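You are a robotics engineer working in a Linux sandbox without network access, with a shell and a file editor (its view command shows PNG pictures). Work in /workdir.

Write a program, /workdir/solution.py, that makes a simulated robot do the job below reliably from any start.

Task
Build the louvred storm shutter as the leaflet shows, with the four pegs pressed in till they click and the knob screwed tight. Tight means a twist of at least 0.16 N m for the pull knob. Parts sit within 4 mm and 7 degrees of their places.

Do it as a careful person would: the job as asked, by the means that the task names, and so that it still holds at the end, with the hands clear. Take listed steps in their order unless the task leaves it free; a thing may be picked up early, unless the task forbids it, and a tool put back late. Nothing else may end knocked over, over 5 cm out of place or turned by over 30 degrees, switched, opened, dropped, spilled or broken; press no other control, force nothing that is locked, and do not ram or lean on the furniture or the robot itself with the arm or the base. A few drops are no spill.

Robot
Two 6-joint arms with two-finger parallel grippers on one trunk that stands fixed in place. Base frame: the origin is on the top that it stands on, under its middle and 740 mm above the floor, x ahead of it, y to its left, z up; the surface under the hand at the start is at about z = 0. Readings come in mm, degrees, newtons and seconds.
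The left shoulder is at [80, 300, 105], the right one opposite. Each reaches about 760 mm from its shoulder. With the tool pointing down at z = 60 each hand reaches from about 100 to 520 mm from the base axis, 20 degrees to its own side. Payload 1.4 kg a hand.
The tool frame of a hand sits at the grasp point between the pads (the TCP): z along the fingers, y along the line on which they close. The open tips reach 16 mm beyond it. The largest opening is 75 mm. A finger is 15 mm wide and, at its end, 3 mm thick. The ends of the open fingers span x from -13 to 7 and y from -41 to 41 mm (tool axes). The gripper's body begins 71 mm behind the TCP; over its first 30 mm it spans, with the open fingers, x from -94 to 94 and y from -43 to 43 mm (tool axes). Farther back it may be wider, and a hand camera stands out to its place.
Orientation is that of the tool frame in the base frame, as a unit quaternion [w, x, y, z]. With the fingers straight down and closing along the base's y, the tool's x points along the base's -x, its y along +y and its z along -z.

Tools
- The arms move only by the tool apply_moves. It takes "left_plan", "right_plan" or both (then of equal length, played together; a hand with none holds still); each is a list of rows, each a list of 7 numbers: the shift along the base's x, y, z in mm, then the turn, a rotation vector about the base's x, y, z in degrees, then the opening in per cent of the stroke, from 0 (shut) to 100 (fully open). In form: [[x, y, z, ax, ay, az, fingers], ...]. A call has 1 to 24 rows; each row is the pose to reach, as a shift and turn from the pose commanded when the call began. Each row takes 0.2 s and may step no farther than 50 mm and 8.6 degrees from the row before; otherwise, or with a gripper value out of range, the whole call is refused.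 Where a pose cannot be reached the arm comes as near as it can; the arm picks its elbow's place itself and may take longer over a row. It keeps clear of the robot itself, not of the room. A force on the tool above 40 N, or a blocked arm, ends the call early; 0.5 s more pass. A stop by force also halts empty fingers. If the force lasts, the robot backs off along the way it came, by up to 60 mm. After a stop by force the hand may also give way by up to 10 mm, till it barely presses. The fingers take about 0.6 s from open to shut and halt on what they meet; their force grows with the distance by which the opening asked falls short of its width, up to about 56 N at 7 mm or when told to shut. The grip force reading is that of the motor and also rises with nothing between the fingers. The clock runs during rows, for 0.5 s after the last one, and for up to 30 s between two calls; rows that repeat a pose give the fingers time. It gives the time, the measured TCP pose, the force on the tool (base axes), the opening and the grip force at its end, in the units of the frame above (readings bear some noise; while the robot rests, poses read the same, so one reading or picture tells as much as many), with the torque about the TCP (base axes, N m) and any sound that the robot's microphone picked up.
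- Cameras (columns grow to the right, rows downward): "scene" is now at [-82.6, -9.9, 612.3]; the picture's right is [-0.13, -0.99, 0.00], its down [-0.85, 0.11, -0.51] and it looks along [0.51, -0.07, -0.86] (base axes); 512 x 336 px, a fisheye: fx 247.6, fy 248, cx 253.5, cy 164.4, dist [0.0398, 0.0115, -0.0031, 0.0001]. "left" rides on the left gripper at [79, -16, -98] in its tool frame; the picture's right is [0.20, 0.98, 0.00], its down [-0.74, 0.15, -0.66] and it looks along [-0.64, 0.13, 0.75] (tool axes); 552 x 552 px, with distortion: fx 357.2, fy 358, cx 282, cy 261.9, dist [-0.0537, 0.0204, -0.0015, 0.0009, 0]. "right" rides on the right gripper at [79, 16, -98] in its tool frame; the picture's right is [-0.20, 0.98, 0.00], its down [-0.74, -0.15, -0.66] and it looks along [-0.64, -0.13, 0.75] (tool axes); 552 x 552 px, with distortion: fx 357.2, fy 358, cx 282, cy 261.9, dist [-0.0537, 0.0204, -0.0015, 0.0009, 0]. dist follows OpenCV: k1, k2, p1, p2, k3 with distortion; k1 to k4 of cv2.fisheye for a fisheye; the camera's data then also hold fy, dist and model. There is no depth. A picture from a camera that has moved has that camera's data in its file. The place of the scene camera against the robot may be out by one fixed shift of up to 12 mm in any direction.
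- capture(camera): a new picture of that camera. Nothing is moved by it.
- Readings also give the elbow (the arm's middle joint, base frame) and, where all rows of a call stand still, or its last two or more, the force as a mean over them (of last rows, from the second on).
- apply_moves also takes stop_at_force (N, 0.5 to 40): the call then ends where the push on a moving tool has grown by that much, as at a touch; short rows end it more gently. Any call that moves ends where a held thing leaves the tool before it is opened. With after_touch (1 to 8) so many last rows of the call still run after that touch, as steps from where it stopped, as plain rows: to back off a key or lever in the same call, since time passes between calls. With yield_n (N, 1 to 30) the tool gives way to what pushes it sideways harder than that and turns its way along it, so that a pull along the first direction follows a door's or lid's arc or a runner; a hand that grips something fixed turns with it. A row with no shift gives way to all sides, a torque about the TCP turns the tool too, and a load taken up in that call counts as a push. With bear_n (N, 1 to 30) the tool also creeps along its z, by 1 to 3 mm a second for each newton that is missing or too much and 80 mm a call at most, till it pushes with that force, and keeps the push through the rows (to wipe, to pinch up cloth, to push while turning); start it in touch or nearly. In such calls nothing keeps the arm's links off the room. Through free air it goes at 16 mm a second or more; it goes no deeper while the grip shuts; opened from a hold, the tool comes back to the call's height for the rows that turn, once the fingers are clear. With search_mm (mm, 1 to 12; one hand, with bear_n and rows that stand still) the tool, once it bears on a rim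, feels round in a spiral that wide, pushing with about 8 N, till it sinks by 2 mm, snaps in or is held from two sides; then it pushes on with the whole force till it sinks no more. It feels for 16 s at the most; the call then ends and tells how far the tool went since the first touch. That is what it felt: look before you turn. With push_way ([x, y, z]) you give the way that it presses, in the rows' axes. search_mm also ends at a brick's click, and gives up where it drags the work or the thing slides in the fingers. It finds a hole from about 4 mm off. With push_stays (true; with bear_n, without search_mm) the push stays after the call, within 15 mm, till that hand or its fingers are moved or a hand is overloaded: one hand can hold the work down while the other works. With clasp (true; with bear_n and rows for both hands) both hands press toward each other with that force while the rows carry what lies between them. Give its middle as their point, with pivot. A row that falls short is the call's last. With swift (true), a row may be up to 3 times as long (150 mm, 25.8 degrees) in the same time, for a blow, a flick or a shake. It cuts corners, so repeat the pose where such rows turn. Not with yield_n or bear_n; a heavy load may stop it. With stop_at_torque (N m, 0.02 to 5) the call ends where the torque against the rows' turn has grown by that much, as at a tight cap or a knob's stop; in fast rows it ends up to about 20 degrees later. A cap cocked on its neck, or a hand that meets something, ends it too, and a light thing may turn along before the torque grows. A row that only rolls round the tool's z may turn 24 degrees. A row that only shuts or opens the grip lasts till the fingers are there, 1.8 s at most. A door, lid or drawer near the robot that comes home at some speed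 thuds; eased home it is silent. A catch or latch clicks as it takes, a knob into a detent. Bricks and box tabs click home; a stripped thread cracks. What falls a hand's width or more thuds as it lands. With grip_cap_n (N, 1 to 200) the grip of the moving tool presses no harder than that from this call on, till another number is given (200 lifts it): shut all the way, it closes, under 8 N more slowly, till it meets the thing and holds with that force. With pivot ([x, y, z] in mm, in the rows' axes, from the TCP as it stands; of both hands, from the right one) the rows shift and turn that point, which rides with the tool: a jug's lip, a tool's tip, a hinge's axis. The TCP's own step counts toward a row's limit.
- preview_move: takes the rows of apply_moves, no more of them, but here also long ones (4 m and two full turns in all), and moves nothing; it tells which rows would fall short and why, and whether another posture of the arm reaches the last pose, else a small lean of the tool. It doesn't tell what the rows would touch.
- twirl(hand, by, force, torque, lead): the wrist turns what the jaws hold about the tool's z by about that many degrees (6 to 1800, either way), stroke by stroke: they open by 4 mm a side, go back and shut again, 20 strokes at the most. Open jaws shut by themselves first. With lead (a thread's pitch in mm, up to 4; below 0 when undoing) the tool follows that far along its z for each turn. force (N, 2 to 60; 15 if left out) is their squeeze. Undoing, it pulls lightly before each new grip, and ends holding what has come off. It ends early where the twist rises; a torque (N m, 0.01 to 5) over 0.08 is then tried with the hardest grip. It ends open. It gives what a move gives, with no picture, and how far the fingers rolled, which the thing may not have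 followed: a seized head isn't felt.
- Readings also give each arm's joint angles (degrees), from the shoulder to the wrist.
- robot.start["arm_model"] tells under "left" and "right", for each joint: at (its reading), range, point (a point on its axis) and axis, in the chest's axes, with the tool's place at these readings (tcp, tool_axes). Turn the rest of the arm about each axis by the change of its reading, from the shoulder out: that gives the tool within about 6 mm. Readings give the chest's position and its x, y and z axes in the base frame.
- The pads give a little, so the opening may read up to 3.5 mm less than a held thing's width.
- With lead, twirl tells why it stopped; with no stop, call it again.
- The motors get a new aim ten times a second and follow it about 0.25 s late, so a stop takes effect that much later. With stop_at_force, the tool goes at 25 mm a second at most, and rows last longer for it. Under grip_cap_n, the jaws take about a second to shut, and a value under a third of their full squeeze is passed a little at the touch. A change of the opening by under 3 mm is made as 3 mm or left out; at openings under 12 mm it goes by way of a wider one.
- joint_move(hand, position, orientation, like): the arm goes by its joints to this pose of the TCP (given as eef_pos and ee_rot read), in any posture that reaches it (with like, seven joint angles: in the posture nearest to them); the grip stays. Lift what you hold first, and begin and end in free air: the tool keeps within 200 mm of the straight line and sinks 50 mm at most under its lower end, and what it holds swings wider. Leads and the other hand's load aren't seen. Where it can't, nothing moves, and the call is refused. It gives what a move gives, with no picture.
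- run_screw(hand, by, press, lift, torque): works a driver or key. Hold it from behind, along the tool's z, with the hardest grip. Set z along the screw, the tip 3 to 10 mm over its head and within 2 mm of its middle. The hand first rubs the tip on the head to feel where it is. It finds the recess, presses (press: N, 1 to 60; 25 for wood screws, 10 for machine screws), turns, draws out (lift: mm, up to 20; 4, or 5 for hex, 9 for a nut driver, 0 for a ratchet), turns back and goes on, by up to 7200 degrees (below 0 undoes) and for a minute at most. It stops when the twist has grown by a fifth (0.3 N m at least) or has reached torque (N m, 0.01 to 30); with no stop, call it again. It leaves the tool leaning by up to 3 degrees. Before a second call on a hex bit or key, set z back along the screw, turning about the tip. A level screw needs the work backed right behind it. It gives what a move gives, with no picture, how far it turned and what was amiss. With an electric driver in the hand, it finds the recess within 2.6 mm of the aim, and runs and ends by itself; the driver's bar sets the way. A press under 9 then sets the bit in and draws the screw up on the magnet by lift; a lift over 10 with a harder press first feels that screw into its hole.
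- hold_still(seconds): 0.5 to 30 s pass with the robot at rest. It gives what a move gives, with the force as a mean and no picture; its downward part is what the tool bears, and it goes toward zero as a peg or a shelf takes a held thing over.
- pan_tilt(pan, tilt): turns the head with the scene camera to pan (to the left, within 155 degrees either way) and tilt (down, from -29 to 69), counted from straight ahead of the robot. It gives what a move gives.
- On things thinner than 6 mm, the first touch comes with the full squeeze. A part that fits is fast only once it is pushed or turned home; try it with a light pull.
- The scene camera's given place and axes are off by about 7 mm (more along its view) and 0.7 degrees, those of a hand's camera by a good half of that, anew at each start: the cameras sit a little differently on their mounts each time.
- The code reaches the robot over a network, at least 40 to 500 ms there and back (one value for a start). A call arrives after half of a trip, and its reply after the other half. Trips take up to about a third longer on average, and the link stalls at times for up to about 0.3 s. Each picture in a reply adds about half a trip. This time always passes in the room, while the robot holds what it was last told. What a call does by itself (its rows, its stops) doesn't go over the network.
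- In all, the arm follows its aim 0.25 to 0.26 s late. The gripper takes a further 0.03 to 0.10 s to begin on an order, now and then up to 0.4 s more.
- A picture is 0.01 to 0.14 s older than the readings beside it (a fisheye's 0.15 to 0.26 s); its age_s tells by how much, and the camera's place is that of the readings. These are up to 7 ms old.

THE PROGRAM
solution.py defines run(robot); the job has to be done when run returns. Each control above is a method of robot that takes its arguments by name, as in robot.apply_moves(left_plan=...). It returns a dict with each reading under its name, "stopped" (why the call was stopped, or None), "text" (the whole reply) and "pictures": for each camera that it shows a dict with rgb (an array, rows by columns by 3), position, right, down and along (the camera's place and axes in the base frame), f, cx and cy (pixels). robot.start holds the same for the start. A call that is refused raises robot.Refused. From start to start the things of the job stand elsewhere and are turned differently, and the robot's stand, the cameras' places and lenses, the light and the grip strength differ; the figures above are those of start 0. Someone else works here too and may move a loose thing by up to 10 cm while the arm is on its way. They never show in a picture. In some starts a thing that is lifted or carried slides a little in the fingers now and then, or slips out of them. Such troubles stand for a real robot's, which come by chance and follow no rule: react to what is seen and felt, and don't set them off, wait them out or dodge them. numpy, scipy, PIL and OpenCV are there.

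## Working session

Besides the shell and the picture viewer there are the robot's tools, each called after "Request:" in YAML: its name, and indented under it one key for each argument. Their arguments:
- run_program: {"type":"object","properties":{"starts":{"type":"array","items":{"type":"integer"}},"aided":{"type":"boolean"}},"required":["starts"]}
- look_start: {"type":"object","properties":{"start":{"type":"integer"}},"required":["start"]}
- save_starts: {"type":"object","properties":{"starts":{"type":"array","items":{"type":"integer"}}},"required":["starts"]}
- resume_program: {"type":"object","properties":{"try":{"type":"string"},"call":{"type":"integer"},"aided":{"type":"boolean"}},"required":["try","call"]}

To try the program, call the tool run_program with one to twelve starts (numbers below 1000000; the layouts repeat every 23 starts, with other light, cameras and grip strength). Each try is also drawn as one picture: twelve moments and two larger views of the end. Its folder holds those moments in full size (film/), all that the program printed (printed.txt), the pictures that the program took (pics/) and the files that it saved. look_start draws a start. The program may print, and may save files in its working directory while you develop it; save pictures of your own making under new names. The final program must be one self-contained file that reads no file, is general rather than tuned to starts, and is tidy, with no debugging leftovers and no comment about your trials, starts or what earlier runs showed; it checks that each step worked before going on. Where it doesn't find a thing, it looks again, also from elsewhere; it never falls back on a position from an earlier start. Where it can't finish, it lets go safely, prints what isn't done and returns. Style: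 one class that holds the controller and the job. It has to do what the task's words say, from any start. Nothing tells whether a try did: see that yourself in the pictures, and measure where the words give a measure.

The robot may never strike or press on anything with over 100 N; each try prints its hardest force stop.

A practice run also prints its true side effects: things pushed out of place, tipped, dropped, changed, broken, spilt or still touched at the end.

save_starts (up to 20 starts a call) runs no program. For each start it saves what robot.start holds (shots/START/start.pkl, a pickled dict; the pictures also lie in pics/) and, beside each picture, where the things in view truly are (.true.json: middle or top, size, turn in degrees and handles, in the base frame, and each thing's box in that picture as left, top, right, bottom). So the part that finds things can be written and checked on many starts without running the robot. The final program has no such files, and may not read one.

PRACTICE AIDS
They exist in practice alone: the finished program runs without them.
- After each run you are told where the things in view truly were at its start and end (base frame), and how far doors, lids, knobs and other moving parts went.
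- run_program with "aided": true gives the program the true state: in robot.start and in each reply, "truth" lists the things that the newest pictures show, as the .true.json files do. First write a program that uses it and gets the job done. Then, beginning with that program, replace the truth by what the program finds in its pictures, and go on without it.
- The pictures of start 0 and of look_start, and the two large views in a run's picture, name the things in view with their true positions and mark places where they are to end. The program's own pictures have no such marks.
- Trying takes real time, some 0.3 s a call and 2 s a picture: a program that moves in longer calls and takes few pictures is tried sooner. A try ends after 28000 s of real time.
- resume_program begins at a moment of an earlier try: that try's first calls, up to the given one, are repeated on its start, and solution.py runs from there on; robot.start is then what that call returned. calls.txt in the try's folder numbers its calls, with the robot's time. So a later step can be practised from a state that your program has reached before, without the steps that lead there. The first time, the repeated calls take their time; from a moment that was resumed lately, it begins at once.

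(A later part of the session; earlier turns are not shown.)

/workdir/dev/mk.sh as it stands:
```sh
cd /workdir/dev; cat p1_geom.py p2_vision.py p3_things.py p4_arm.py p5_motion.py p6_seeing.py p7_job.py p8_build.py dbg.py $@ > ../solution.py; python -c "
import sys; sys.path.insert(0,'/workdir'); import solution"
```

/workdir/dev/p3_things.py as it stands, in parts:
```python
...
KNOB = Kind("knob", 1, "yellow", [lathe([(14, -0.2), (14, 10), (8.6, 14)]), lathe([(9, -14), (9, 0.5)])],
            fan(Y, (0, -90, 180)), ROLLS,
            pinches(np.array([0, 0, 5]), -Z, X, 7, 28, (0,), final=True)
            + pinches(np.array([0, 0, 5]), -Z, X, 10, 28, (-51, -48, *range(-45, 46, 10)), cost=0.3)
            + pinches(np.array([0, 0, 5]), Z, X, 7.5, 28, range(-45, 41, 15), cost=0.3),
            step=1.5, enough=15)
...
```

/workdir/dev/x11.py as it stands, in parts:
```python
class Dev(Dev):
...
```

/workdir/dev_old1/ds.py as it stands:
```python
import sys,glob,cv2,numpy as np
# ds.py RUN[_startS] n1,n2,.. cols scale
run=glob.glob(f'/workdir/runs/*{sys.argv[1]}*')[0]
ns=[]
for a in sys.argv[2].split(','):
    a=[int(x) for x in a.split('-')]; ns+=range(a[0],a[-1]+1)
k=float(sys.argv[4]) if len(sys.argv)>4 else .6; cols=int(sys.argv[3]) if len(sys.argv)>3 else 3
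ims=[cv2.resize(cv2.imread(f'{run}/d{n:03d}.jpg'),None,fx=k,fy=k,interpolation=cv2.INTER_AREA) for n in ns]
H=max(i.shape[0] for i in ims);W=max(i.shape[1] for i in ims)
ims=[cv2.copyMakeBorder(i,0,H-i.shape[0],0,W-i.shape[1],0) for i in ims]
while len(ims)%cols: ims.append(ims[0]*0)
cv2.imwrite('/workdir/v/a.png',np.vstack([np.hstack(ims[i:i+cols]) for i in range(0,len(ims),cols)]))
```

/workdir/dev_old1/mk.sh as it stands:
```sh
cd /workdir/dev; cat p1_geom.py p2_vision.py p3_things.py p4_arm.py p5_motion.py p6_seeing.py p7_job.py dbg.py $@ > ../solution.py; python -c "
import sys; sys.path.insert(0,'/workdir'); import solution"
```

```bash
cd /workdir/dev; cat x11.py x12.py; cat > x16.py <<'E'
_lay = Dev.lay_out_seats
def _l(s):
    _lay(s)
    for x in s.seats: x.done = x.kind is not KNOB
Dev.lay_out_seats = _l
E
sh mk.sh x16.py; cat lg.sh sm.py
```

```text
class Dev(Dev):
    def build(s):
        if not CK: s.prepare()
        for seat in s.seats[7:]:
            if seat.name == 'peg 1' and not s.all_of(REST): s.survey()
            if not seat.done: s.persist(s.fill, seat, tries=2)
def _b(s):
    if not s.seats: s.prepare()
    for seat in s.seats[:7]:
        if not seat.done: s.persist(s.fill, seat)
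Dev.build = _b
# lg.sh RUN from to : compact log
d=$(ls -d /workdir/runs/*$1 2>/dev/null | head -1); [ -z "$d" ] && d=$(ls -d /workdir/runs/*$1* | head -1)
cut -c1-${4:-130} $d/log.txt | sed -n "$2,$3p" | grep -v 'frame ok' | grep -v "\['stops so far" | sed 's/  */ /g; s/\[ /[/g; s/ [0-9.]*s$//; s/cover //'
# sm.py RUN : one line per try with seats and setbacks
import sys,glob,re
for d in sorted(glob.glob(f'/workdir/runs/*{sys.argv[1]}*')):
    o=[]; last=None
    for i,l in enumerate(open(d+'/log.txt'),1):
        m=re.match(r'(slat|cover strip|peg|knob) ?(\d?) t(\d+)',l)
        if m: cur=m[1].split()[-1][:3]+m[2]; t=m[3]
        elif l.startswith('SETBACK'):
            txt=l[8:].strip().replace('the ','').replace('camera does not make out','cam no').replace('cover ',''); tag=cur if 'cur' in dir() else 'prep'
            o.append(f'{tag if tag!=last else ""}[{i}] {txt}'); last=tag
        elif l.startswith(('END','Not done','The shutter','Traceback','Error')): o.append(l.strip())
    if 'cur' in dir(): del cur
    print(d.split('/')[-1],'; '.join(o))
```

Request:
run_program:
  starts: [0,2,6,8,10,11]

```text
start 0: the program ran to its end; ended at 841 s after 1465 calls; force stops 0; side effects: none; picture: runs/035_start0/film.png
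truly, at the start (base frame, mm): louvre slat middle [305.0, 366.0, 29.0], turned -96.0 degrees; louvre slat middle [302.0, 335.0, 29.0], turned -96.0 degrees; louvre slat middle [299.0, 304.0, 29.0], turned -96.0 degrees; louvre slat middle [295.0, 273.0, 29.0], turned -96.0 degrees; louvre slat middle [292.0, 242.0, 29.0], turned -96.0 degrees; louvre slat middle [289.0, 211.0, 29.0], turned -96.0 degrees; louvre slat middle [286.0, 181.0, 29.0], turned -96.0 degrees; cover strip middle [295.0, -289.0, 20.0], turned 1.0 degrees; cover strip middle [296.0, -343.0, 20.0], turned 1.0 degrees; shutter peg middle [480.0, -382.0, 8.0], turned 97.0 degrees; shutter peg middle [29.0, -166.0, 8.0], turned -167.0 degrees; shutter peg middle [143.0, -530.0, 8.0], turned 126.0 degrees; shutter peg middle [502.0, -162.0, 8.0], turned 72.0 degrees; pull knob middle [543.0, -330.0, 14.0], turned -124.0 degrees; slat holder middle [295.0, 273.0, 11.0], turned -96.0 degrees; bead rest middle [295.0, -316.0, 7.0], turned -89.0 degrees
truly, at the end (base frame, mm): louvre slat middle [305.0, 366.0, 29.0], turned -96.0 degrees; louvre slat middle [302.0, 335.0, 29.0], turned -96.0 degrees; louvre slat middle [299.0, 304.0, 29.0], turned -96.0 degrees; louvre slat middle [295.0, 273.0, 29.0], turned -96.0 degrees; louvre slat middle [292.0, 242.0, 29.0], turned -96.0 degrees; louvre slat middle [289.0, 211.0, 29.0], turned -96.0 degrees; louvre slat middle [286.0, 181.0, 29.0], turned -96.0 degrees; cover strip middle [295.0, -289.0, 20.0], turned 1.0 degrees; cover strip middle [296.0, -343.0, 20.0], turned 1.0 degrees; shutter peg middle [480.0, -382.0, 8.0], turned 97.0 degrees; shutter peg middle [29.0, -166.0, 8.0], turned -167.0 degrees; shutter peg middle [143.0, -530.0, 8.0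], turned 126.0 degrees; pull knob middle [314.0, 98.0, 64.0], turned -40.0 degrees
knob t118 call57
The shutter is built.
END t 840.8

start 2: the program ran to its end; ended at 541 s after 212 calls; force stops 0; side effects: none; picture: runs/035_start2/film.png
truly, at the start (base frame, mm): louvre slat middle [342.0, 171.0, 29.0], turned -89.0 degrees; louvre slat middle [343.0, 140.0, 29.0], turned -89.0 degrees; louvre slat middle [344.0, 109.0, 29.0], turned -89.0 degrees; louvre slat middle [344.0, 78.0, 29.0], turned -89.0 degrees; louvre slat middle [345.0, 47.0, 29.0], turned -89.0 degrees; louvre slat middle [346.0, 16.0, 29.0], turned -89.0 degrees; louvre slat middle [347.0, -15.0, 29.0], turned -89.0 degrees; cover strip middle [225.0, -487.0, 19.0], turned 4.0 degrees; cover strip middle [372.0, -541.0, 20.0], turned 3.0 degrees; shutter peg middle [318.0, -773.0, 8.0], turned 139.0 degrees; shutter peg middle [494.0, -449.0, 8.0], turned 87.0 degrees; shutter peg middle [75.0, -593.0, 8.0], turned -169.0 degrees; pull knob middle [494.0, -327.0, 14.0], turned 3.0 degrees; shutter frame middle [313.0, -260.0, 30.0], turned -90.0 degrees; slat holder middle [344.0, 78.0, 11.0], turned -89.0 degrees; bead rest middle [338.0, -535.0, 7.0], turned -90.0 degrees
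truly, at the end (base frame, mm): louvre slat middle [342.0, 171.0, 29.0], turned -89.0 degrees; louvre slat middle [343.0, 140.0, 29.0], turned -89.0 degrees; louvre slat middle [344.0, 109.0, 29.0], turned -89.0 degrees; louvre slat middle [344.0, 78.0, 29.0], turned -89.0 degrees; louvre slat middle [345.0, 47.0, 29.0], turned -89.0 degrees; louvre slat middle [346.0, 16.0, 29.0], turned -89.0 degrees; louvre slat middle [347.0, -15.0, 29.0], turned -89.0 degrees; cover strip middle [225.0, -487.0, 19.0], turned 4.0 degrees; cover strip middle [372.0, -541.0, 20.0], turned 3.0 degrees; shutter peg middle [460.0, -650.0, 8.0], turned -12.0 degrees; shutter peg middle [318.0, -773.0, 8.0], turned 139.0 degrees; shutter peg middle [494.0, -449.0, 8.0], turned 87.0 degrees; shutter peg middle [75.0, -593.0, 8.0], turned -169.0 degrees; pull knob middle [315.0, -101.0, 64.0], turned -169.0 degrees
knob t123 call57
The shutter is built.
END t 541.2

start 6: the program ran to its end; ended at 1181 s after 487 calls; force stops 0; side effects: none; picture: runs/035_start6/film.png
truly, at the start (base frame, mm): louvre slat middle [442.0, 194.0, 29.0], turned -90.0 degrees; louvre slat middle [442.0, 163.0, 29.0], turned -90.0 degrees; louvre slat middle [442.0, 132.0, 29.0], turned -90.0 degrees; louvre slat middle [442.0, 101.0, 29.0], turned -90.0 degrees; louvre slat middle [442.0, 70.0, 29.0], turned -90.0 degrees; louvre slat middle [441.0, 39.0, 29.0], turned -90.0 degrees; louvre slat middle [441.0, 8.0, 29.0], turned -90.0 degrees; cover strip middle [224.0, -760.0, 6.0], turned -22.0 degrees; cover strip middle [134.0, -517.0, 14.0], turned -171.0 degrees; shutter peg middle [143.0, -607.0, 8.0], turned 151.0 degrees; shutter peg middle [91.0, -436.0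, 8.0], turned -93.0 degrees; shutter peg middle [500.0, -369.0, 8.0], turned -94.0 degrees; pull knob middle [642.0, -637.0, 14.0], turned 15.0 degrees; shutter frame middle [313.0, -260.0, 30.0], turned -90.0 degrees; slat holder middle [442.0, 101.0, 11.0], turned -90.0 degrees; bead rest middle [338.0, -535.0, 7.0], turned -90.0 degrees
truly, at the end (base frame, mm): louvre slat middle [442.0, 194.0, 29.0], turned -90.0 degrees; louvre slat middle [442.0, 163.0, 29.0], turned -90.0 degrees; louvre slat middle [442.0, 132.0, 29.0], turned -90.0 degrees; louvre slat middle [442.0, 101.0, 29.0], turned -90.0 degrees; louvre slat middle [442.0, 70.0, 29.0], turned -90.0 degrees; louvre slat middle [441.0, 39.0, 29.0], turned -90.0 degrees; louvre slat middle [441.0, 8.0, 29.0], turned -90.0 degrees; cover strip middle [224.0, -760.0, 6.0], turned -22.0 degrees; cover strip middle [134.0, -517.0, 14.0], turned -171.0 degrees; shutter peg middle [143.0, -607.0, 8.0], turned 151.0 degrees; shutter peg middle [91.0, -436.0, 8.0], turned -93.0 degrees; pull knob middle [48.0, -485.0, 13.0], turned 21.0 degrees

knob t502 call363
SETBACK no knob is to be made out
knob t696 call400
SETBACK no hand can bring a knob to its seat
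knob t812 call422
SETBACK no knob is to be made out
knob t1031 call460
SETBACK no hand can bring a knob to its seat
Not done, as no hand can bring a knob to its seat: knob
END t 1181.2

start 8: the program ran to its end; ended at 675 s after 750 calls; force stops 0; side effects: none; picture: runs/035_start8/film.png
truly, at the start (base frame, mm): louvre slat middle [324.0, 557.0, 29.0], turned -88.0 degrees; louvre slat middle [325.0, 526.0, 29.0], turned -88.0 degrees; louvre slat middle [327.0, 495.0, 29.0], turned -88.0 degrees; louvre slat middle [328.0, 464.0, 29.0], turned -88.0 degrees; louvre slat middle [329.0, 433.0, 29.0], turned -88.0 degrees; louvre slat middle [330.0, 402.0, 29.0], turned -88.0 degrees; louvre slat middle [331.0, 371.0, 29.0], turned -88.0 degrees; cover strip middle [210.0, -72.0, 10.0], turned -5.0 degrees; cover strip middle [306.0, -161.0, 20.0], turned 3.0 degrees; shutter peg middle [508.0, -308.0, 8.0], turned -34.0 degrees; shutter peg middle [340.0, -269.0, 8.0], turned -99.0 degrees; shutter peg middle [186.0, -317.0, 8.0], turned -145.0 degrees; shutter peg middle [484.0, -115.0, 8.0], turned 77.0 degrees; pull knob middle [545.0, -146.0, 14.0], turned -29.0 degrees; peg block middle [271.0, -239.0, 11.0], turned -86.0 degrees; slat holder middle [328.0, 464.0, 11.0], turned -88.0 degrees
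truly, at the end (base frame, mm): louvre slat middle [324.0, 557.0, 29.0], turned -88.0 degrees; louvre slat middle [325.0, 526.0, 29.0], turned -88.0 degrees; louvre slat middle [327.0, 495.0, 29.0], turned -88.0 degrees; louvre slat middle [328.0, 464.0, 29.0], turned -88.0 degrees; louvre slat middle [329.0, 433.0, 29.0], turned -88.0 degrees; louvre slat middle [330.0, 402.0, 29.0], turned -88.0 degrees; louvre slat middle [331.0, 371.0, 29.0], turned -88.0 degrees; cover strip middle [210.0, -72.0, 10.0], turned -5.0 degrees; cover strip middle [306.0, -161.0, 20.0], turned 3.0 degrees; shutter peg middle [186.0, -317.0, 8.0], turned -145.0 degrees; pull knob middle [314.0, 299.0, 64.0], turned -8.0 degrees
knob t118 call57
The shutter is built.
END t 674.6

start 10: the program ran to its end; ended at 536 s after 373 calls; force stops 0; side effects: none; picture: runs/035_start10/film.png
truly, at the start (base frame, mm): louvre slat middle [270.0, 699.0, 29.0], turned -100.0 degrees; louvre slat middle [264.0, 668.0, 29.0], turned -100.0 degrees; louvre slat middle [259.0, 638.0, 29.0], turned -100.0 degrees; louvre slat middle [254.0, 607.0, 29.0], turned -100.0 degrees; louvre slat middle [249.0, 577.0, 29.0], turned -100.0 degrees; louvre slat middle [244.0, 546.0, 29.0], turned -100.0 degrees; louvre slat middle [238.0, 516.0, 29.0], turned -100.0 degrees; cover strip middle [124.0, 20.0, 6.0], turned 85.0 degrees; cover strip middle [462.0, -118.0, 14.0], turned -81.0 degrees; shutter peg middle [293.0, -225.0, 8.0], turned 139.0 degrees; shutter peg middle [175.0, -244.0, 8.0], turned -105.0 degrees; shutter peg middle [200.0, -25.0, 8.0], turned -167.0 degrees; shutter peg middle [474.0, 116.0, 8.0], turned -156.0 degrees; pull knob middle [655.0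, -6.0, 14.0], turned 124.0 degrees; shutter frame middle [313.0, 240.0, 30.0], turned -90.0 degrees; peg block middle [293.0, -145.0, 11.0], turned -90.0 degrees
truly, at the end (base frame, mm): louvre slat middle [270.0, 699.0, 29.0], turned -100.0 degrees; louvre slat middle [264.0, 668.0, 29.0], turned -100.0 degrees; louvre slat middle [259.0, 638.0, 29.0], turned -100.0 degrees; louvre slat middle [254.0, 607.0, 29.0], turned -100.0 degrees; louvre slat middle [249.0, 577.0, 29.0], turned -100.0 degrees; louvre slat middle [244.0, 546.0, 29.0], turned -100.0 degrees; louvre slat middle [238.0, 516.0, 29.0], turned -100.0 degrees; cover strip middle [124.0, 20.0, 6.0], turned 85.0 degrees; cover strip middle [462.0, -118.0, 14.0], turned -81.0 degrees; shutter peg middle [293.0, -225.0, 8.0], turned 139.0 degrees; shutter peg middle [175.0, -244.0, 8.0], turned -105.0 degrees; shutter peg middle [200.0, -25.0, 8.0], turned -167.0 degrees; pull knob middle [315.0, 399.0, 64.0], turned 138.0 degrees
knob t97 call57
The shutter is built.
END t 536.0

start 11: the program ran to its end; ended at 1079 s after 403 calls; force stops 0; side effects: none; picture: runs/035_start11/film.png
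truly, at the start (base frame, mm): louvre slat middle [390.0, 93.0, 29.0], turned -119.0 degrees; louvre slat middle [376.0, 66.0, 29.0], turned -119.0 degrees; louvre slat middle [361.0, 39.0, 29.0], turned -119.0 degrees; louvre slat middle [346.0, 12.0, 29.0], turned -119.0 degrees; louvre slat middle [331.0, -15.0, 29.0], turned -119.0 degrees; louvre slat middle [316.0, -43.0, 29.0], turned -119.0 degrees; louvre slat middle [301.0, -70.0, 29.0], turned -119.0 degrees; cover strip middle [168.0, -630.0, 18.0], turned 176.0 degrees; cover strip middle [552.0, -689.0, 6.0], turned -159.0 degrees; shutter peg middle [265.0, -767.0, 8.0], turned 89.0 degrees; shutter peg middle [50.0, -449.0, 8.0], turned -56.0 degrees; shutter peg middle [74.0, -495.0, 8.0], turned -159.0 degrees; shutter peg middle [432.0, -788.0, 8.0], turned -12.0 degrees; pull knob middle [50.0, -763.0, 14.0], turned -23.0 degrees; shutter frame middle [263.0, -310.0, 30.0], turned -90.0 degrees; leaflet middle [643.0, -294.0, 133.0], turned -97.0 degrees
truly, at the end (base frame, mm): louvre slat middle [390.0, 93.0, 29.0], turned -119.0 degrees; louvre slat middle [376.0, 66.0, 29.0], turned -119.0 degrees; louvre slat middle [361.0, 39.0, 29.0], turned -119.0 degrees; louvre slat middle [346.0, 12.0, 29.0], turned -119.0 degrees; louvre slat middle [331.0, -15.0, 29.0], turned -119.0 degrees; louvre slat middle [316.0, -43.0, 29.0], turned -119.0 degrees; louvre slat middle [301.0, -70.0, 29.0], turned -119.0 degrees; cover strip middle [168.0, -630.0, 18.0], turned 176.0 degrees; cover strip middle [552.0, -689.0, 6.0], turned -159.0 degrees; shutter peg middle [265.0, -767.0, 8.0], turned 89.0 degrees; shutter peg middle [432.0, -788.0, 8.0], turned -12.0 degrees; pull knob middle [264.0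, -150.0, 64.0], turned -134.0 degrees
knob t105 call57
SETBACK no knob is to be made out
knob t312 call92
SETBACK no knob is to be made out
knob t517 call133
SETBACK the knob does not find its stud
knob t672 call225
The shutter is built.
END t 1079.3
```

```bash
cd /workdir/dev; for r in 0 2 8 10 11; do echo == $r; grep -E 'twist|on stud|seated' ../runs/035_start$r/log.txt | sed 's/  */ /g; s/twist//' | awk '{printf "%s;", $0}' | cut -c1-900; echo; grep -c balks ../runs/035_start$r/log.txt; done; cat ../runs/035_start2/printed.txt | head -20 | cut -c1-200
```

```text
== 0
 on stud [-0.14 0.25 5.64 -0.11 -0.03 0.05]; seated [-0.26 0.23 5.31 -0.01 0.17 0. ];  5.23 0 0.1 0.0;  4.72 0 0.06 0.04;  4.19 0 0.02 0.06;  3.62 0 0.05 0.05;  3.03 0 0.04 0.06;  2.47 0 0.05 0.07;  1.84 0 0.03 0.07;  1.23 0 0.04 0.07;  0.56 0 0.11 0.08;  0.34 1 0.34 0.07; seated [0.43 0.23 0.12 0.28 0.17 0. ];

529
== 2
 on stud [ 0.08 0.19 5.75 0.06 -0.05 0.02]; seated [-0.03 0.1 5.16 -0.26 -0.27 -0. ];  5.14 0 0.11 0.0;  4.35 0 0.01 0.05;  3.75 0 0.0 0.09;  3.06 0 0.05 0.04;  2.38 0 0.02 0.07;  1.75 0 0.03 0.05;  1.16 0 0.07 0.06;  0.45 0 0.2 0.04;  -0.17 0 0.12 0.05;  -0.35 1 0.4 0.04; seated [ 0.7 0.28 -0.53 0.41 0.4 -0. ];

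0
== 8
 on stud [-0.07 0.14 5.9 -0.04 -0.14 -0.07]; seated [0.03 0.19 5.4 0.04 0.16 0. ];  5.18 0 0.12 0.0;  4.61 0 0.0 0.09;  4.02 0 0.03 0.06;  3.42 0 0.03 0.08;  2.75 0 0.08 0.05;  2.1 0 0.05 0.07;  1.57 0 0.0 0.08;  0.86 0 0.14 0.07;  0.19 0 0.23 0.04;  0.04 1 0.4 0.08; seated [ 0.06 0.19 -0.12 0.28 0.14 0. ];

175
== 10
 on stud [ 0.3 -0.69 3.77 0.25 0.1 0.2 ]; seated [ 0.04 0.15 5.12 0.02 0.06 -0. ];  5.27 0 0.11 0.0;  4.74 0 0.03 0.08;  4.05 0 0.07 0.03;  3.33 0 0.03 0.06;  2.68 0 0.03 0.07;  2.08 0 0.03 0.06;  1.35 0 0.02 0.08;  0.69 0 0.21 0.08;  -0.01 0 0.17 0.07;  -0.06 1 0.37 0.06; seated [ 0.64 -0.38 -0.42 0.39 0.11 -0. ];

0
== 11
 on stud [-1.7 -1.14 8.6 0.12 0.7 -0.29]; on stud [-3.52 -0.52 8.6 -0.18 0.74 0.22]; on stud [-2. -0.94 8.7 -0.1 0.15 0.29]; on stud [-1.89 -1.16 8.7 -0.07 0.29 0.36]; on stud [-0.02 0.19 5.7 0.02 -0.03 0.01]; seated [ 0. 0.31 5.42 -0.2 0.08 -0. ];  5.26 0 0.09 0.0;  4.5 0 -0.02 0.1;  3.83 0 -0.06 0.12;  3.05 0 0.03 0.06;  2.42 0 0.05 0.05;  1.72 0 0.04 0.06;  1.06 0 -0.01 0.08;  0.54 0 0.12 0.1;  -0.09 0 0.13 0.08;  -0.56 0 0.16 0.08;  -0.71 1 0.53 0.07; seated [ 0.59 0.48 -0.56 0.34 0.51 -0. ];

10
knob t123 call57
The shutter is built.
END t 541.2
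```

```bash
cd /workdir/dev; sh lg.sh 035_start6 1 400 | grep -v balks | head -90
```

```text
 survey [('?', [587.0, -309.0]), ('frame', [311.0, -248.0]), ('strip', [238.0, -746.0]), ('cover strip', [160.0, -518.0]), 
 survey [('?', [587.0, -309.0]), ('frame', [311.0, -248.0]), ('strip', [238.0, -746.0]), ('cover strip', [160.0, -518.0]), 
 survey [('?', [587.0, -309.0]), ('frame', [311.0, -248.0]), ('strip', [238.0, -746.0]), ('cover strip', [160.0, -518.0]), 
 survey [('?', [587.0, -309.0]), ('frame', [311.0, -248.0]), ('strip', [238.0, -746.0]), ('cover strip', [160.0, -518.0]), 
knob t115 call58
 look_at [642. -626. 14.] knob
 #11 r frame NO n0 0.00/0.0 x4 d [0. 0. 0. 0. 0. 0.]
 forget peg [510. -612. 8.]
 forget knob [642. -626. 14.]
 #11 r peg ok n64 0.81/0.9 x5 d [0.6 -1.1 -0.6 0.1 -1. -1. ]
 #11 r knob ok n107 0.90/0.9 x1 d [-0.8 1.7 -1.1 -0.7 0.1 0.3]
 plan @[642. -625.]>R1>@[326. -150.]>R0>@[311. -89.] t125
 #12 r knob ok n92 0.77/0.8 x6 d [2.8 1.4 0.8 0.6 0.5 0.7]
 #13 r knob ok n95 0.83/0.9 x1 d [-0.8 -1. 0.8 0.1 0.2 -0.1]
 #14 r knob* NO n58 0.62/0.7 x4 d [-0.8 0.5 1.1 0.3 0.4 0. ]
 #14 r knob* NO n61 0.59/0.6 x15 d [-1. 0.6 1.2 0.3 0.2 0.2]
 #14 r knob* ok n58 0.62/0.7 x4 d [-0.8 0.5 1.1 0.3 0.4 0. ]
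SETBACK no hand can bring a knob to its seat
knob t197 call299
SETBACK no hand can bring a knob to its seat
knob t197 call299
SETBACK no hand can bring a knob to its seat
 forget knob [46. -475. 17.]
knob t216 call306
 look_at [46. -475. 10.] None
 forget peg [142. -592. 8.]
 survey [('?', [587.0, -309.0]), ('frame', [311.0, -248.0]), ('strip', [238.0, -746.0]), ('cover strip', [160.0, -518.0]), 
 look_at [134. -492. 14.] knob
 forget knob [134. -492. 14.]
 #17 r peg ok n95 0.79/0.8 x5 d [-1.3 0.4 0.2 3. 1.9 -5.2]
 look_at [134. -492. 10.] None
 #18 r peg ok n101 0.89/0.9 x1 d [0.2 1.1 -0. -1. -0.1 -1. ]
 survey [('?', [587.0, -309.0]), ('frame', [311.0, -248.0]), ('strip', [238.0, -746.0]), ('cover strip', [160.0, -518.0]), 
 look_at [220. -760. 14.] knob
 #20 r frame NO n0 0.00/0.0 x2 d [0. 0. 0. 0. 0. 0.]
 #20 r peg ok n76 0.85/0.9 x1 d [1.4 -1.2 -0.5 -0.3 1. 0.2]
 forget knob [220. -760. 14.]
 look_at [220. -760. 10.] None
 #21 r frame NO n0 0.00/0.0 x2 d [0. 0. 0. 0. 0. 0.]
 #21 r peg block ok n108 0.84/0.5 x1 d [2.6 2.4 -4.8 0.7 0.6 -1.3]
 survey [('?', [587.0, -309.0]), ('frame', [311.0, -248.0]), ('strip', [238.0, -746.0]), ('cover strip', [160.0, -518.0]), 
 look_at [220. -760. 59.] None
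 #23 r frame NO n10 1.00/0.0 x1 d [0.1 -0.1 -0.1 -0. -0. -0. ]
 look_at [230. -800. 10.] None
 #24 r frame NO n0 0.00/0.0 x2 d [0. 0. 0. 0. 0. 0.]
 look_at [230. -600. 10.] None
 #25 r peg ok n81 0.85/0.9 x1 d [-1. 0.4 -0.1 0.9 2.2 0.3]
 look_at [40. -800. 10.] None
 #26 r frame NO n0 0.00/0.0 x1 d [0. 0. 0. 0. 0. 0.]
 #26 r knob ok n63 0.79/0.9 x3 d [3.5 3.5 0.5 -1.2 4.4 1.4]
SETBACK no knob is to be made out
knob t502 call363
SETBACK no hand can bring a knob to its seat
knob t502 call363
 look_at [45. -475. 15.] knob
 #27 r frame NO n0 0.00/0.0 x2 d [0. 0. 0. 0. 0. 0.]
 #27 r peg ok n89 0.86/0.8 x1 d [-0.6 -0.7 -0. 1.2 0.9 -0.2]
 forget knob [45. -475. 15.]
 look_at [45. -475. 10.] None
 #28 l peg NO n0 0.00/0.0 x3 d [0. 0. 0. 0. 0. 0.]
 forget peg [135. -608. 8.]
 survey [('?', [587.0, -309.0]), ('frame', [311.0, -248.0]), ('strip', [238.0, -746.0]), ('cover strip', [160.0, -518.0]), 
 look_at [134. -488. 14.] knob
 forget knob [134. -488. 14.]
 look_at [134. -488. 10.] None
 survey [('?', [587.0, -309.0]), ('frame', [311.0, -248.0]), ('strip', [238.0, -746.0]), ('cover strip', [160.0, -518.0]), 
 look_at [208. -754. 14.] knob
 #33 r frame NO n0 0.00/0.0 x1 d [0. 0. 0. 0. 0. 0.]
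 forget knob [208. -754. 14.]
SETBACK no knob is to be made out
knob t696 call400
 look_at [208. -754. 10.] None
 #34 r frame NO n0 0.00/0.0 x1 d [0. 0. 0. 0. 0. 0.]
 #34 r peg block ok n92 0.82/0.5 x2 d [0.3 -1.1 1.3 -1. 0.1 0. ]
 survey [('?', [587.0, -309.0]), ('frame', [311.0, -248.0]), ('strip', [238.0, -746.0]), ('cover strip', [160.0, -518.0]), 
 look_at [208. -754. 59.] None
 #36 r frame NO n0 0.00/0.0 x1 d [0. 0. 0. 0. 0. 0.]
 look_at [230. -800. 10.] None
 #37 r frame NO n0 0.00/0.0 x1 d [0. 0. 0. 0. 0. 0.]
 #37 r peg block NO n57 0.50/0.5 x3 d [-2.7 4. 0.5 -0.3 0. -0.1]
 look_at [230. -600. 10.] None
 #38 r frame NO n0 0.00/0.0 x2 d [0. 0. 0. 0. 0. 0.]
 #38 r peg block ok n117 0.71/0.8 x3 d [-2.7 -2.7 2.7 -1. -0.3 -0.2]
 #38 r knob NO n67 0.54/0.5 x4 d [-4.3 1.6 0.1 -1.8 2.3 -0.8]
 #38 r knob ok n83 0.61/0.6 x4 d [1.3 -2.2 -0.1 -3.3 1.2 1.1]
SETBACK no hand can bring a knob to its seat
knob t812 call422
 look_at [47. -474. 14.] knob
 #39 r frame NO n0 0.00/0.0 x2 d [0. 0. 0. 0. 0. 0.]
 forget knob [47. -474. 14.]
```

```bash
cd /workdir/dev; grep balks ../runs/035_start8/log.txt | awk 'NR%15==0' | cut -c1-100; echo; grep balks ../runs/035_start0/log.txt | awk 'NR%40==0' | cut -c1-100; sh lg.sh 035_start11 1 400 | grep -v -E 'balks|frame NO|survey' | head -75
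```

```text
   balks l [0 0 1 0 0] [ 80.   6. 107.  64.  88.   5.]
   balks l [0 1 1 1 1] [ 87.   6. 106.  64.  88. -48.]
   balks l [0 1 1 1 1] [  94.   -9.  121.   64.   88. -101.]
   balks l [0 0 1 0 0] [ 78.  -0. 113.  64.  88.  32.]
   balks l [0 0 1 0 0] [81. 13. 98. 65. 88.  6.]
   balks r [0 0 1 1 0] [83. 26. 83. 44. 93.  6.]
   balks l [0 1 1 1 0] [ 47. -35. 137.  75.  88. 107.]
   balks r [0 0 1 0 0] [ 81.  29.  77.  62.  67. -69.]
   balks l [0 0 1 0 0] [ 81.  -1. 114.  64.  88. -39.]
   balks l [0 0 1 1 0] [ 84.   5. 107.  64.  88.  -6.]
   balks l [0 1 1 1 0] [84. 12. 99. 65. 88.  9.]

   balks l [0 0 1 0 0] [ 84.  20.  90.  69.  87. -21.]
   balks l [1 1 1 1 1] [ 83.   4. 110.  65.  87. -37.]
   balks l [1 1 1 1 1] [ 65.  -3. 117.  65.  87.  50.]
   balks r [0 1 1 1 1] [ 87.  19.  91.  70. 106.  86.]
   balks l [1 1 1 1 1] [ 62. -21. 131.  69.  87. 107.]
   balks l [1 1 1 1 1] [ 93. -21. 131.  69.  87. -57.]
   balks l [1 1 1 1 1] [88. 32. 73. 74. 87. -2.]
   balks l [1 1 1 1 1] [ 83.   7. 107.  66.  87.   8.]
   balks l [1 1 1 1 1] [ 58.  -8. 121.  66.  87.  14.]
   balks l [1 1 1 1 1] [73. 13. 99. 67. 87. 88.]
   balks l [1 1 1 1 1] [ 79.  12. 100.  67.  87.  94.]
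   balks l [1 1 1 1 1] [ 54. -30. 136.  73.  87.  99.]
   balks l [1 1 1 1 1] [ 83.  -4. 118.  65.  87. -82.]
knob t105 call57
 look_at [302. -636. 14.] knob
 forget knob [302. -636. 14.]
 #11 r rest NO n131 0.52/0.7 x11 d [-1.4 -4.6 -5.6 -0.6 -0.2 -0.6]
 look_at [302. -636. 10.] None
 #12 r rest ok n193 0.62/0.6 x8 d [-1. -5.5 -0.9 -0.1 -1.5 -0.3]
 look_at [302. -636. 14.] knob
 forget knob [302. -636. 14.]
 #14 r rest NO n77 0.40/0.5 x5 d [-1.6 0.8 -1.7 0.5 -0.1 -0.4]
 look_at [302. -636. 10.] None
 #15 r peg block ok n98 0.65/0.3 x7 d [5. 1.7 0.1 -0.3 0.3 2.3]
 #15 r rest NO n164 0.54/0.6 x3 d [0.2 -1.6 0. 0.1 0. -0.2]
 look_at [148. -648. 14.] knob
 forget peg [254. -760. 8.]
 forget knob [148. -648. 14.]
 #17 r rest NO n98 0.43/0.4 x4 d [1.1 0.9 -1.2 -0.2 0.5 -0.4]
 #17 r peg ok n113 0.93/1.0 x1 d [-1. -1.3 -0.7 0.1 -1.6 -4. ]
SETBACK no knob is to be made out
knob t312 call92
 look_at [148. -648. 10.] None
 #18 r peg block NO n97 0.44/0.0 x3 d [-0.1 0.8 -0.7 0.3 -0.1 -0.1]
 look_at [300. -636. 14.] knob
 forget knob [300. -636. 14.]
 #20 r rest NO n79 0.48/0.5 x4 d [-0.8 -0.2 0.4 0.4 0.2 -0.4]
 look_at [300. -636. 10.] None
 #21 r peg ok n108 0.99/1.0 x1 d [0.5 -0.6 -0. 1.7 -2.9 0.1]
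 #21 r peg block NO n79 0.43/0.0 x4 d [0.4 -0.5 0.4 -0.2 -0. 0. ]
 #21 r rest ok n159 0.70/0.4 x3 d [0.6 -0.9 -0.1 0.1 -0.2 -0. ]
 look_at [300. -636. 14.] knob
 forget knob [300. -636. 14.]
 look_at [300. -636. 10.] None
 #24 r rest ok n191 0.62/0.7 x3 d [-0.6 0.7 0. -0.1 -0.2 0.1]
SETBACK no knob is to be made out
knob t517 call133
 look_at [148. -648. 14.] knob
 forget knob [148. -648. 14.]
 look_at [148. -648. 10.] None
 #27 r knob ok n58 0.94/1.0 x1 d [-1.5 -1.3 0. -0. 0. -2.3]
 plan @[41. -759.]>R0>@[257. -147.] t562
 #28 r knob ok n89 0.99/1.0 x1 d [0.2 0.8 -0.8 0.5 0. -0.8]
 #29 r knob ok n92 0.97/1.0 x1 d [-0.1 -0.8 0.2 -0.2 -0. -0. ]
 #30 r knob* ok n55 0.82/0.7 x1 d [-0.2 0.1 0.2 -0.2 -0.2 -0. ]
 plan @[41. -757.]>Rh>@[257. -147.] t585
 #31 r knob* ok n64 0.94/0.9 x1 d [-0.1 0.1 0.1 0.1 0. -0. ]
 miss 10.0 [1.15 0.65 -9.82 -0.01 -0.4 0.38]
 #32 r knob* ok n61 0.91/1.0 x1 d [-0. 0.1 0.1 0.1 0. 0. ]
 miss 1.0 [0.36 -0.13 -0.89 -0.32 0.1 0.06]
 #33 r knob* ok n61 0.91/1.0 x1 d [0. -0. -0.1 0. -0.1 0. ]
 miss 11.9 [0.31 -0.12 -11.79 -0.32 0.16 0.06]
 #34 r knob* ok n57 0.85/0.9 x1 d [0. -0. -0. -0.1 -0.1 -0. ]
 miss 0.4 [-0.32 -0.04 0.19 0.09 0.12 -0.1 ]
 lowered [-1.05 -0.87 5.57 0.12 0.59 -0.31]
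 #35 r knob* ok n59 0.88/0.9 x1 d [0. -0. -0.1 0. 0. 0. ]
 on stud [-1.7 -1.14 8.6 0.12 0.7 -0.29]
 lowered [-0.08 -0.78 -2.02 0.22 0.4 -0.25]
 #36 r knob* ok n58 0.87/0.9 x1 d [-0. 0. 0.1 -0.1 -0. 0. ]
 miss 1.9 [-0.61 0.16 1.73 -0.27 -0.21 0.28]
 #37 r knob* ok n58 0.87/0.9 x1 d [0. -0. -0. 0. -0. 0.]
 miss 0.7 [0.65 -0.27 -0.06 -0.04 0.02 -0.13]
 lowered [-3.18 0.04 5.74 -0.16 0.58 0.2 ]
 #38 r knob* ok n59 0.88/0.9 x1 d [-0. -0.1 -0.2 0.1 0.1 -0. ]
 on stud [-3.52 -0.52 8.6 -0.18 0.74 0.22]
 lowered [-0.38 0.59 -0.46 -0.06 -0.01 0.08]
 #39 r knob* ok n58 0.87/0.9 x1 d [-0. 0. 0.1 -0.1 -0. 0. ]
 miss 1.2 [-0.47 -1.1 0.13 -0.03 0.2 0.01]
 #40 r knob* ok n59 0.88/0.9 x1 d [-0. 0. 0.1 -0. -0. 0. ]
 miss 0.6 [0.52 -0.12 -0.28 0.01 0.09 -0.08]
 lowered [-1.53 -0.76 5.59 -0.09 0.09 0.23]
 #41 r knob* ok n57 0.85/0.9 x1 d [-0. 0. 0. 0. 0. -0.]
 on stud [-2. -0.94 8.7 -0.1 0.15 0.29]
 lowered [0.25 0.18 -0.9 0.05 -0.16 -0.02]
 #42 r knob* ok n59 0.88/0.9 x1 d [0. -0. -0. -0. -0.1 0. ]
 miss 1.7 [-1.14 -0.7 0.91 -0.12 0.37 0.04]
 #43 r knob* ok n56 0.84/0.9 x1 d [-0. 0. 0. -0. -0. 0.]
 miss 0.5 [0.11 0.33 0.3 0.08 0.02 0.26]
```

```bash
cd /workdir/dev; cat ds.py; python - <<'E'
import cv2,numpy as np
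a=[cv2.imread(f'/workdir/runs/035_start11/d{n:03d}.jpg') for n in (10,11)]+[cv2.imread(f'/workdir/runs/035_start6/d{n:03d}.jpg') for n in (26,27)]
a[0]=cv2.resize(a[0],None,fx=1.64,fy=1.64)[:552]; 
r1=np.hstack([cv2.copyMakeBorder(a[0],0,552-a[0].shape[0],0,0,0),a[1]]); r2=np.hstack(a[2:]); r2=cv2.copyMakeBorder(r2,0,0,0,r1.shape[1]-r2.shape[1],0)
cv2.imwrite('/workdir/v/a.png',cv2.resize(np.vstack([r1,r2]),None,fx=.8,fy=.8,interpolation=cv2.INTER_AREA))
E
```

```text
import sys,glob,cv2,numpy as np
# ds.py RUN[_startS] n1,n2,.. cols scale
run=sorted(glob.glob(f'/workdir/runs/*{sys.argv[1]}*'),key=len)[0]
ns=[]
for a in sys.argv[2].split(','):
    a=[int(x) for x in a.split('-')]; ns+=range(a[0],a[-1]+1)
k=float(sys.argv[4]) if len(sys.argv)>4 else .6; cols=int(sys.argv[3]) if len(sys.argv)>3 else 3
ims=[cv2.resize(cv2.imread(f'{run}/d{n:03d}.jpg'),None,fx=k,fy=k,interpolation=cv2.INTER_AREA) for n in ns]
H=max(i.shape[0] for i in ims);W=max(i.shape[1] for i in ims)
ims=[cv2.copyMakeBorder(i,0,H-i.shape[0],0,W-i.shape[1],0) for i in ims]
while len(ims)%cols: ims.append(ims[0]*0)
cv2.imwrite('/workdir/v/a.png',np.vstack([np.hstack(ims[i:i+cols]) for i in range(0,len(ims),cols)]))
```

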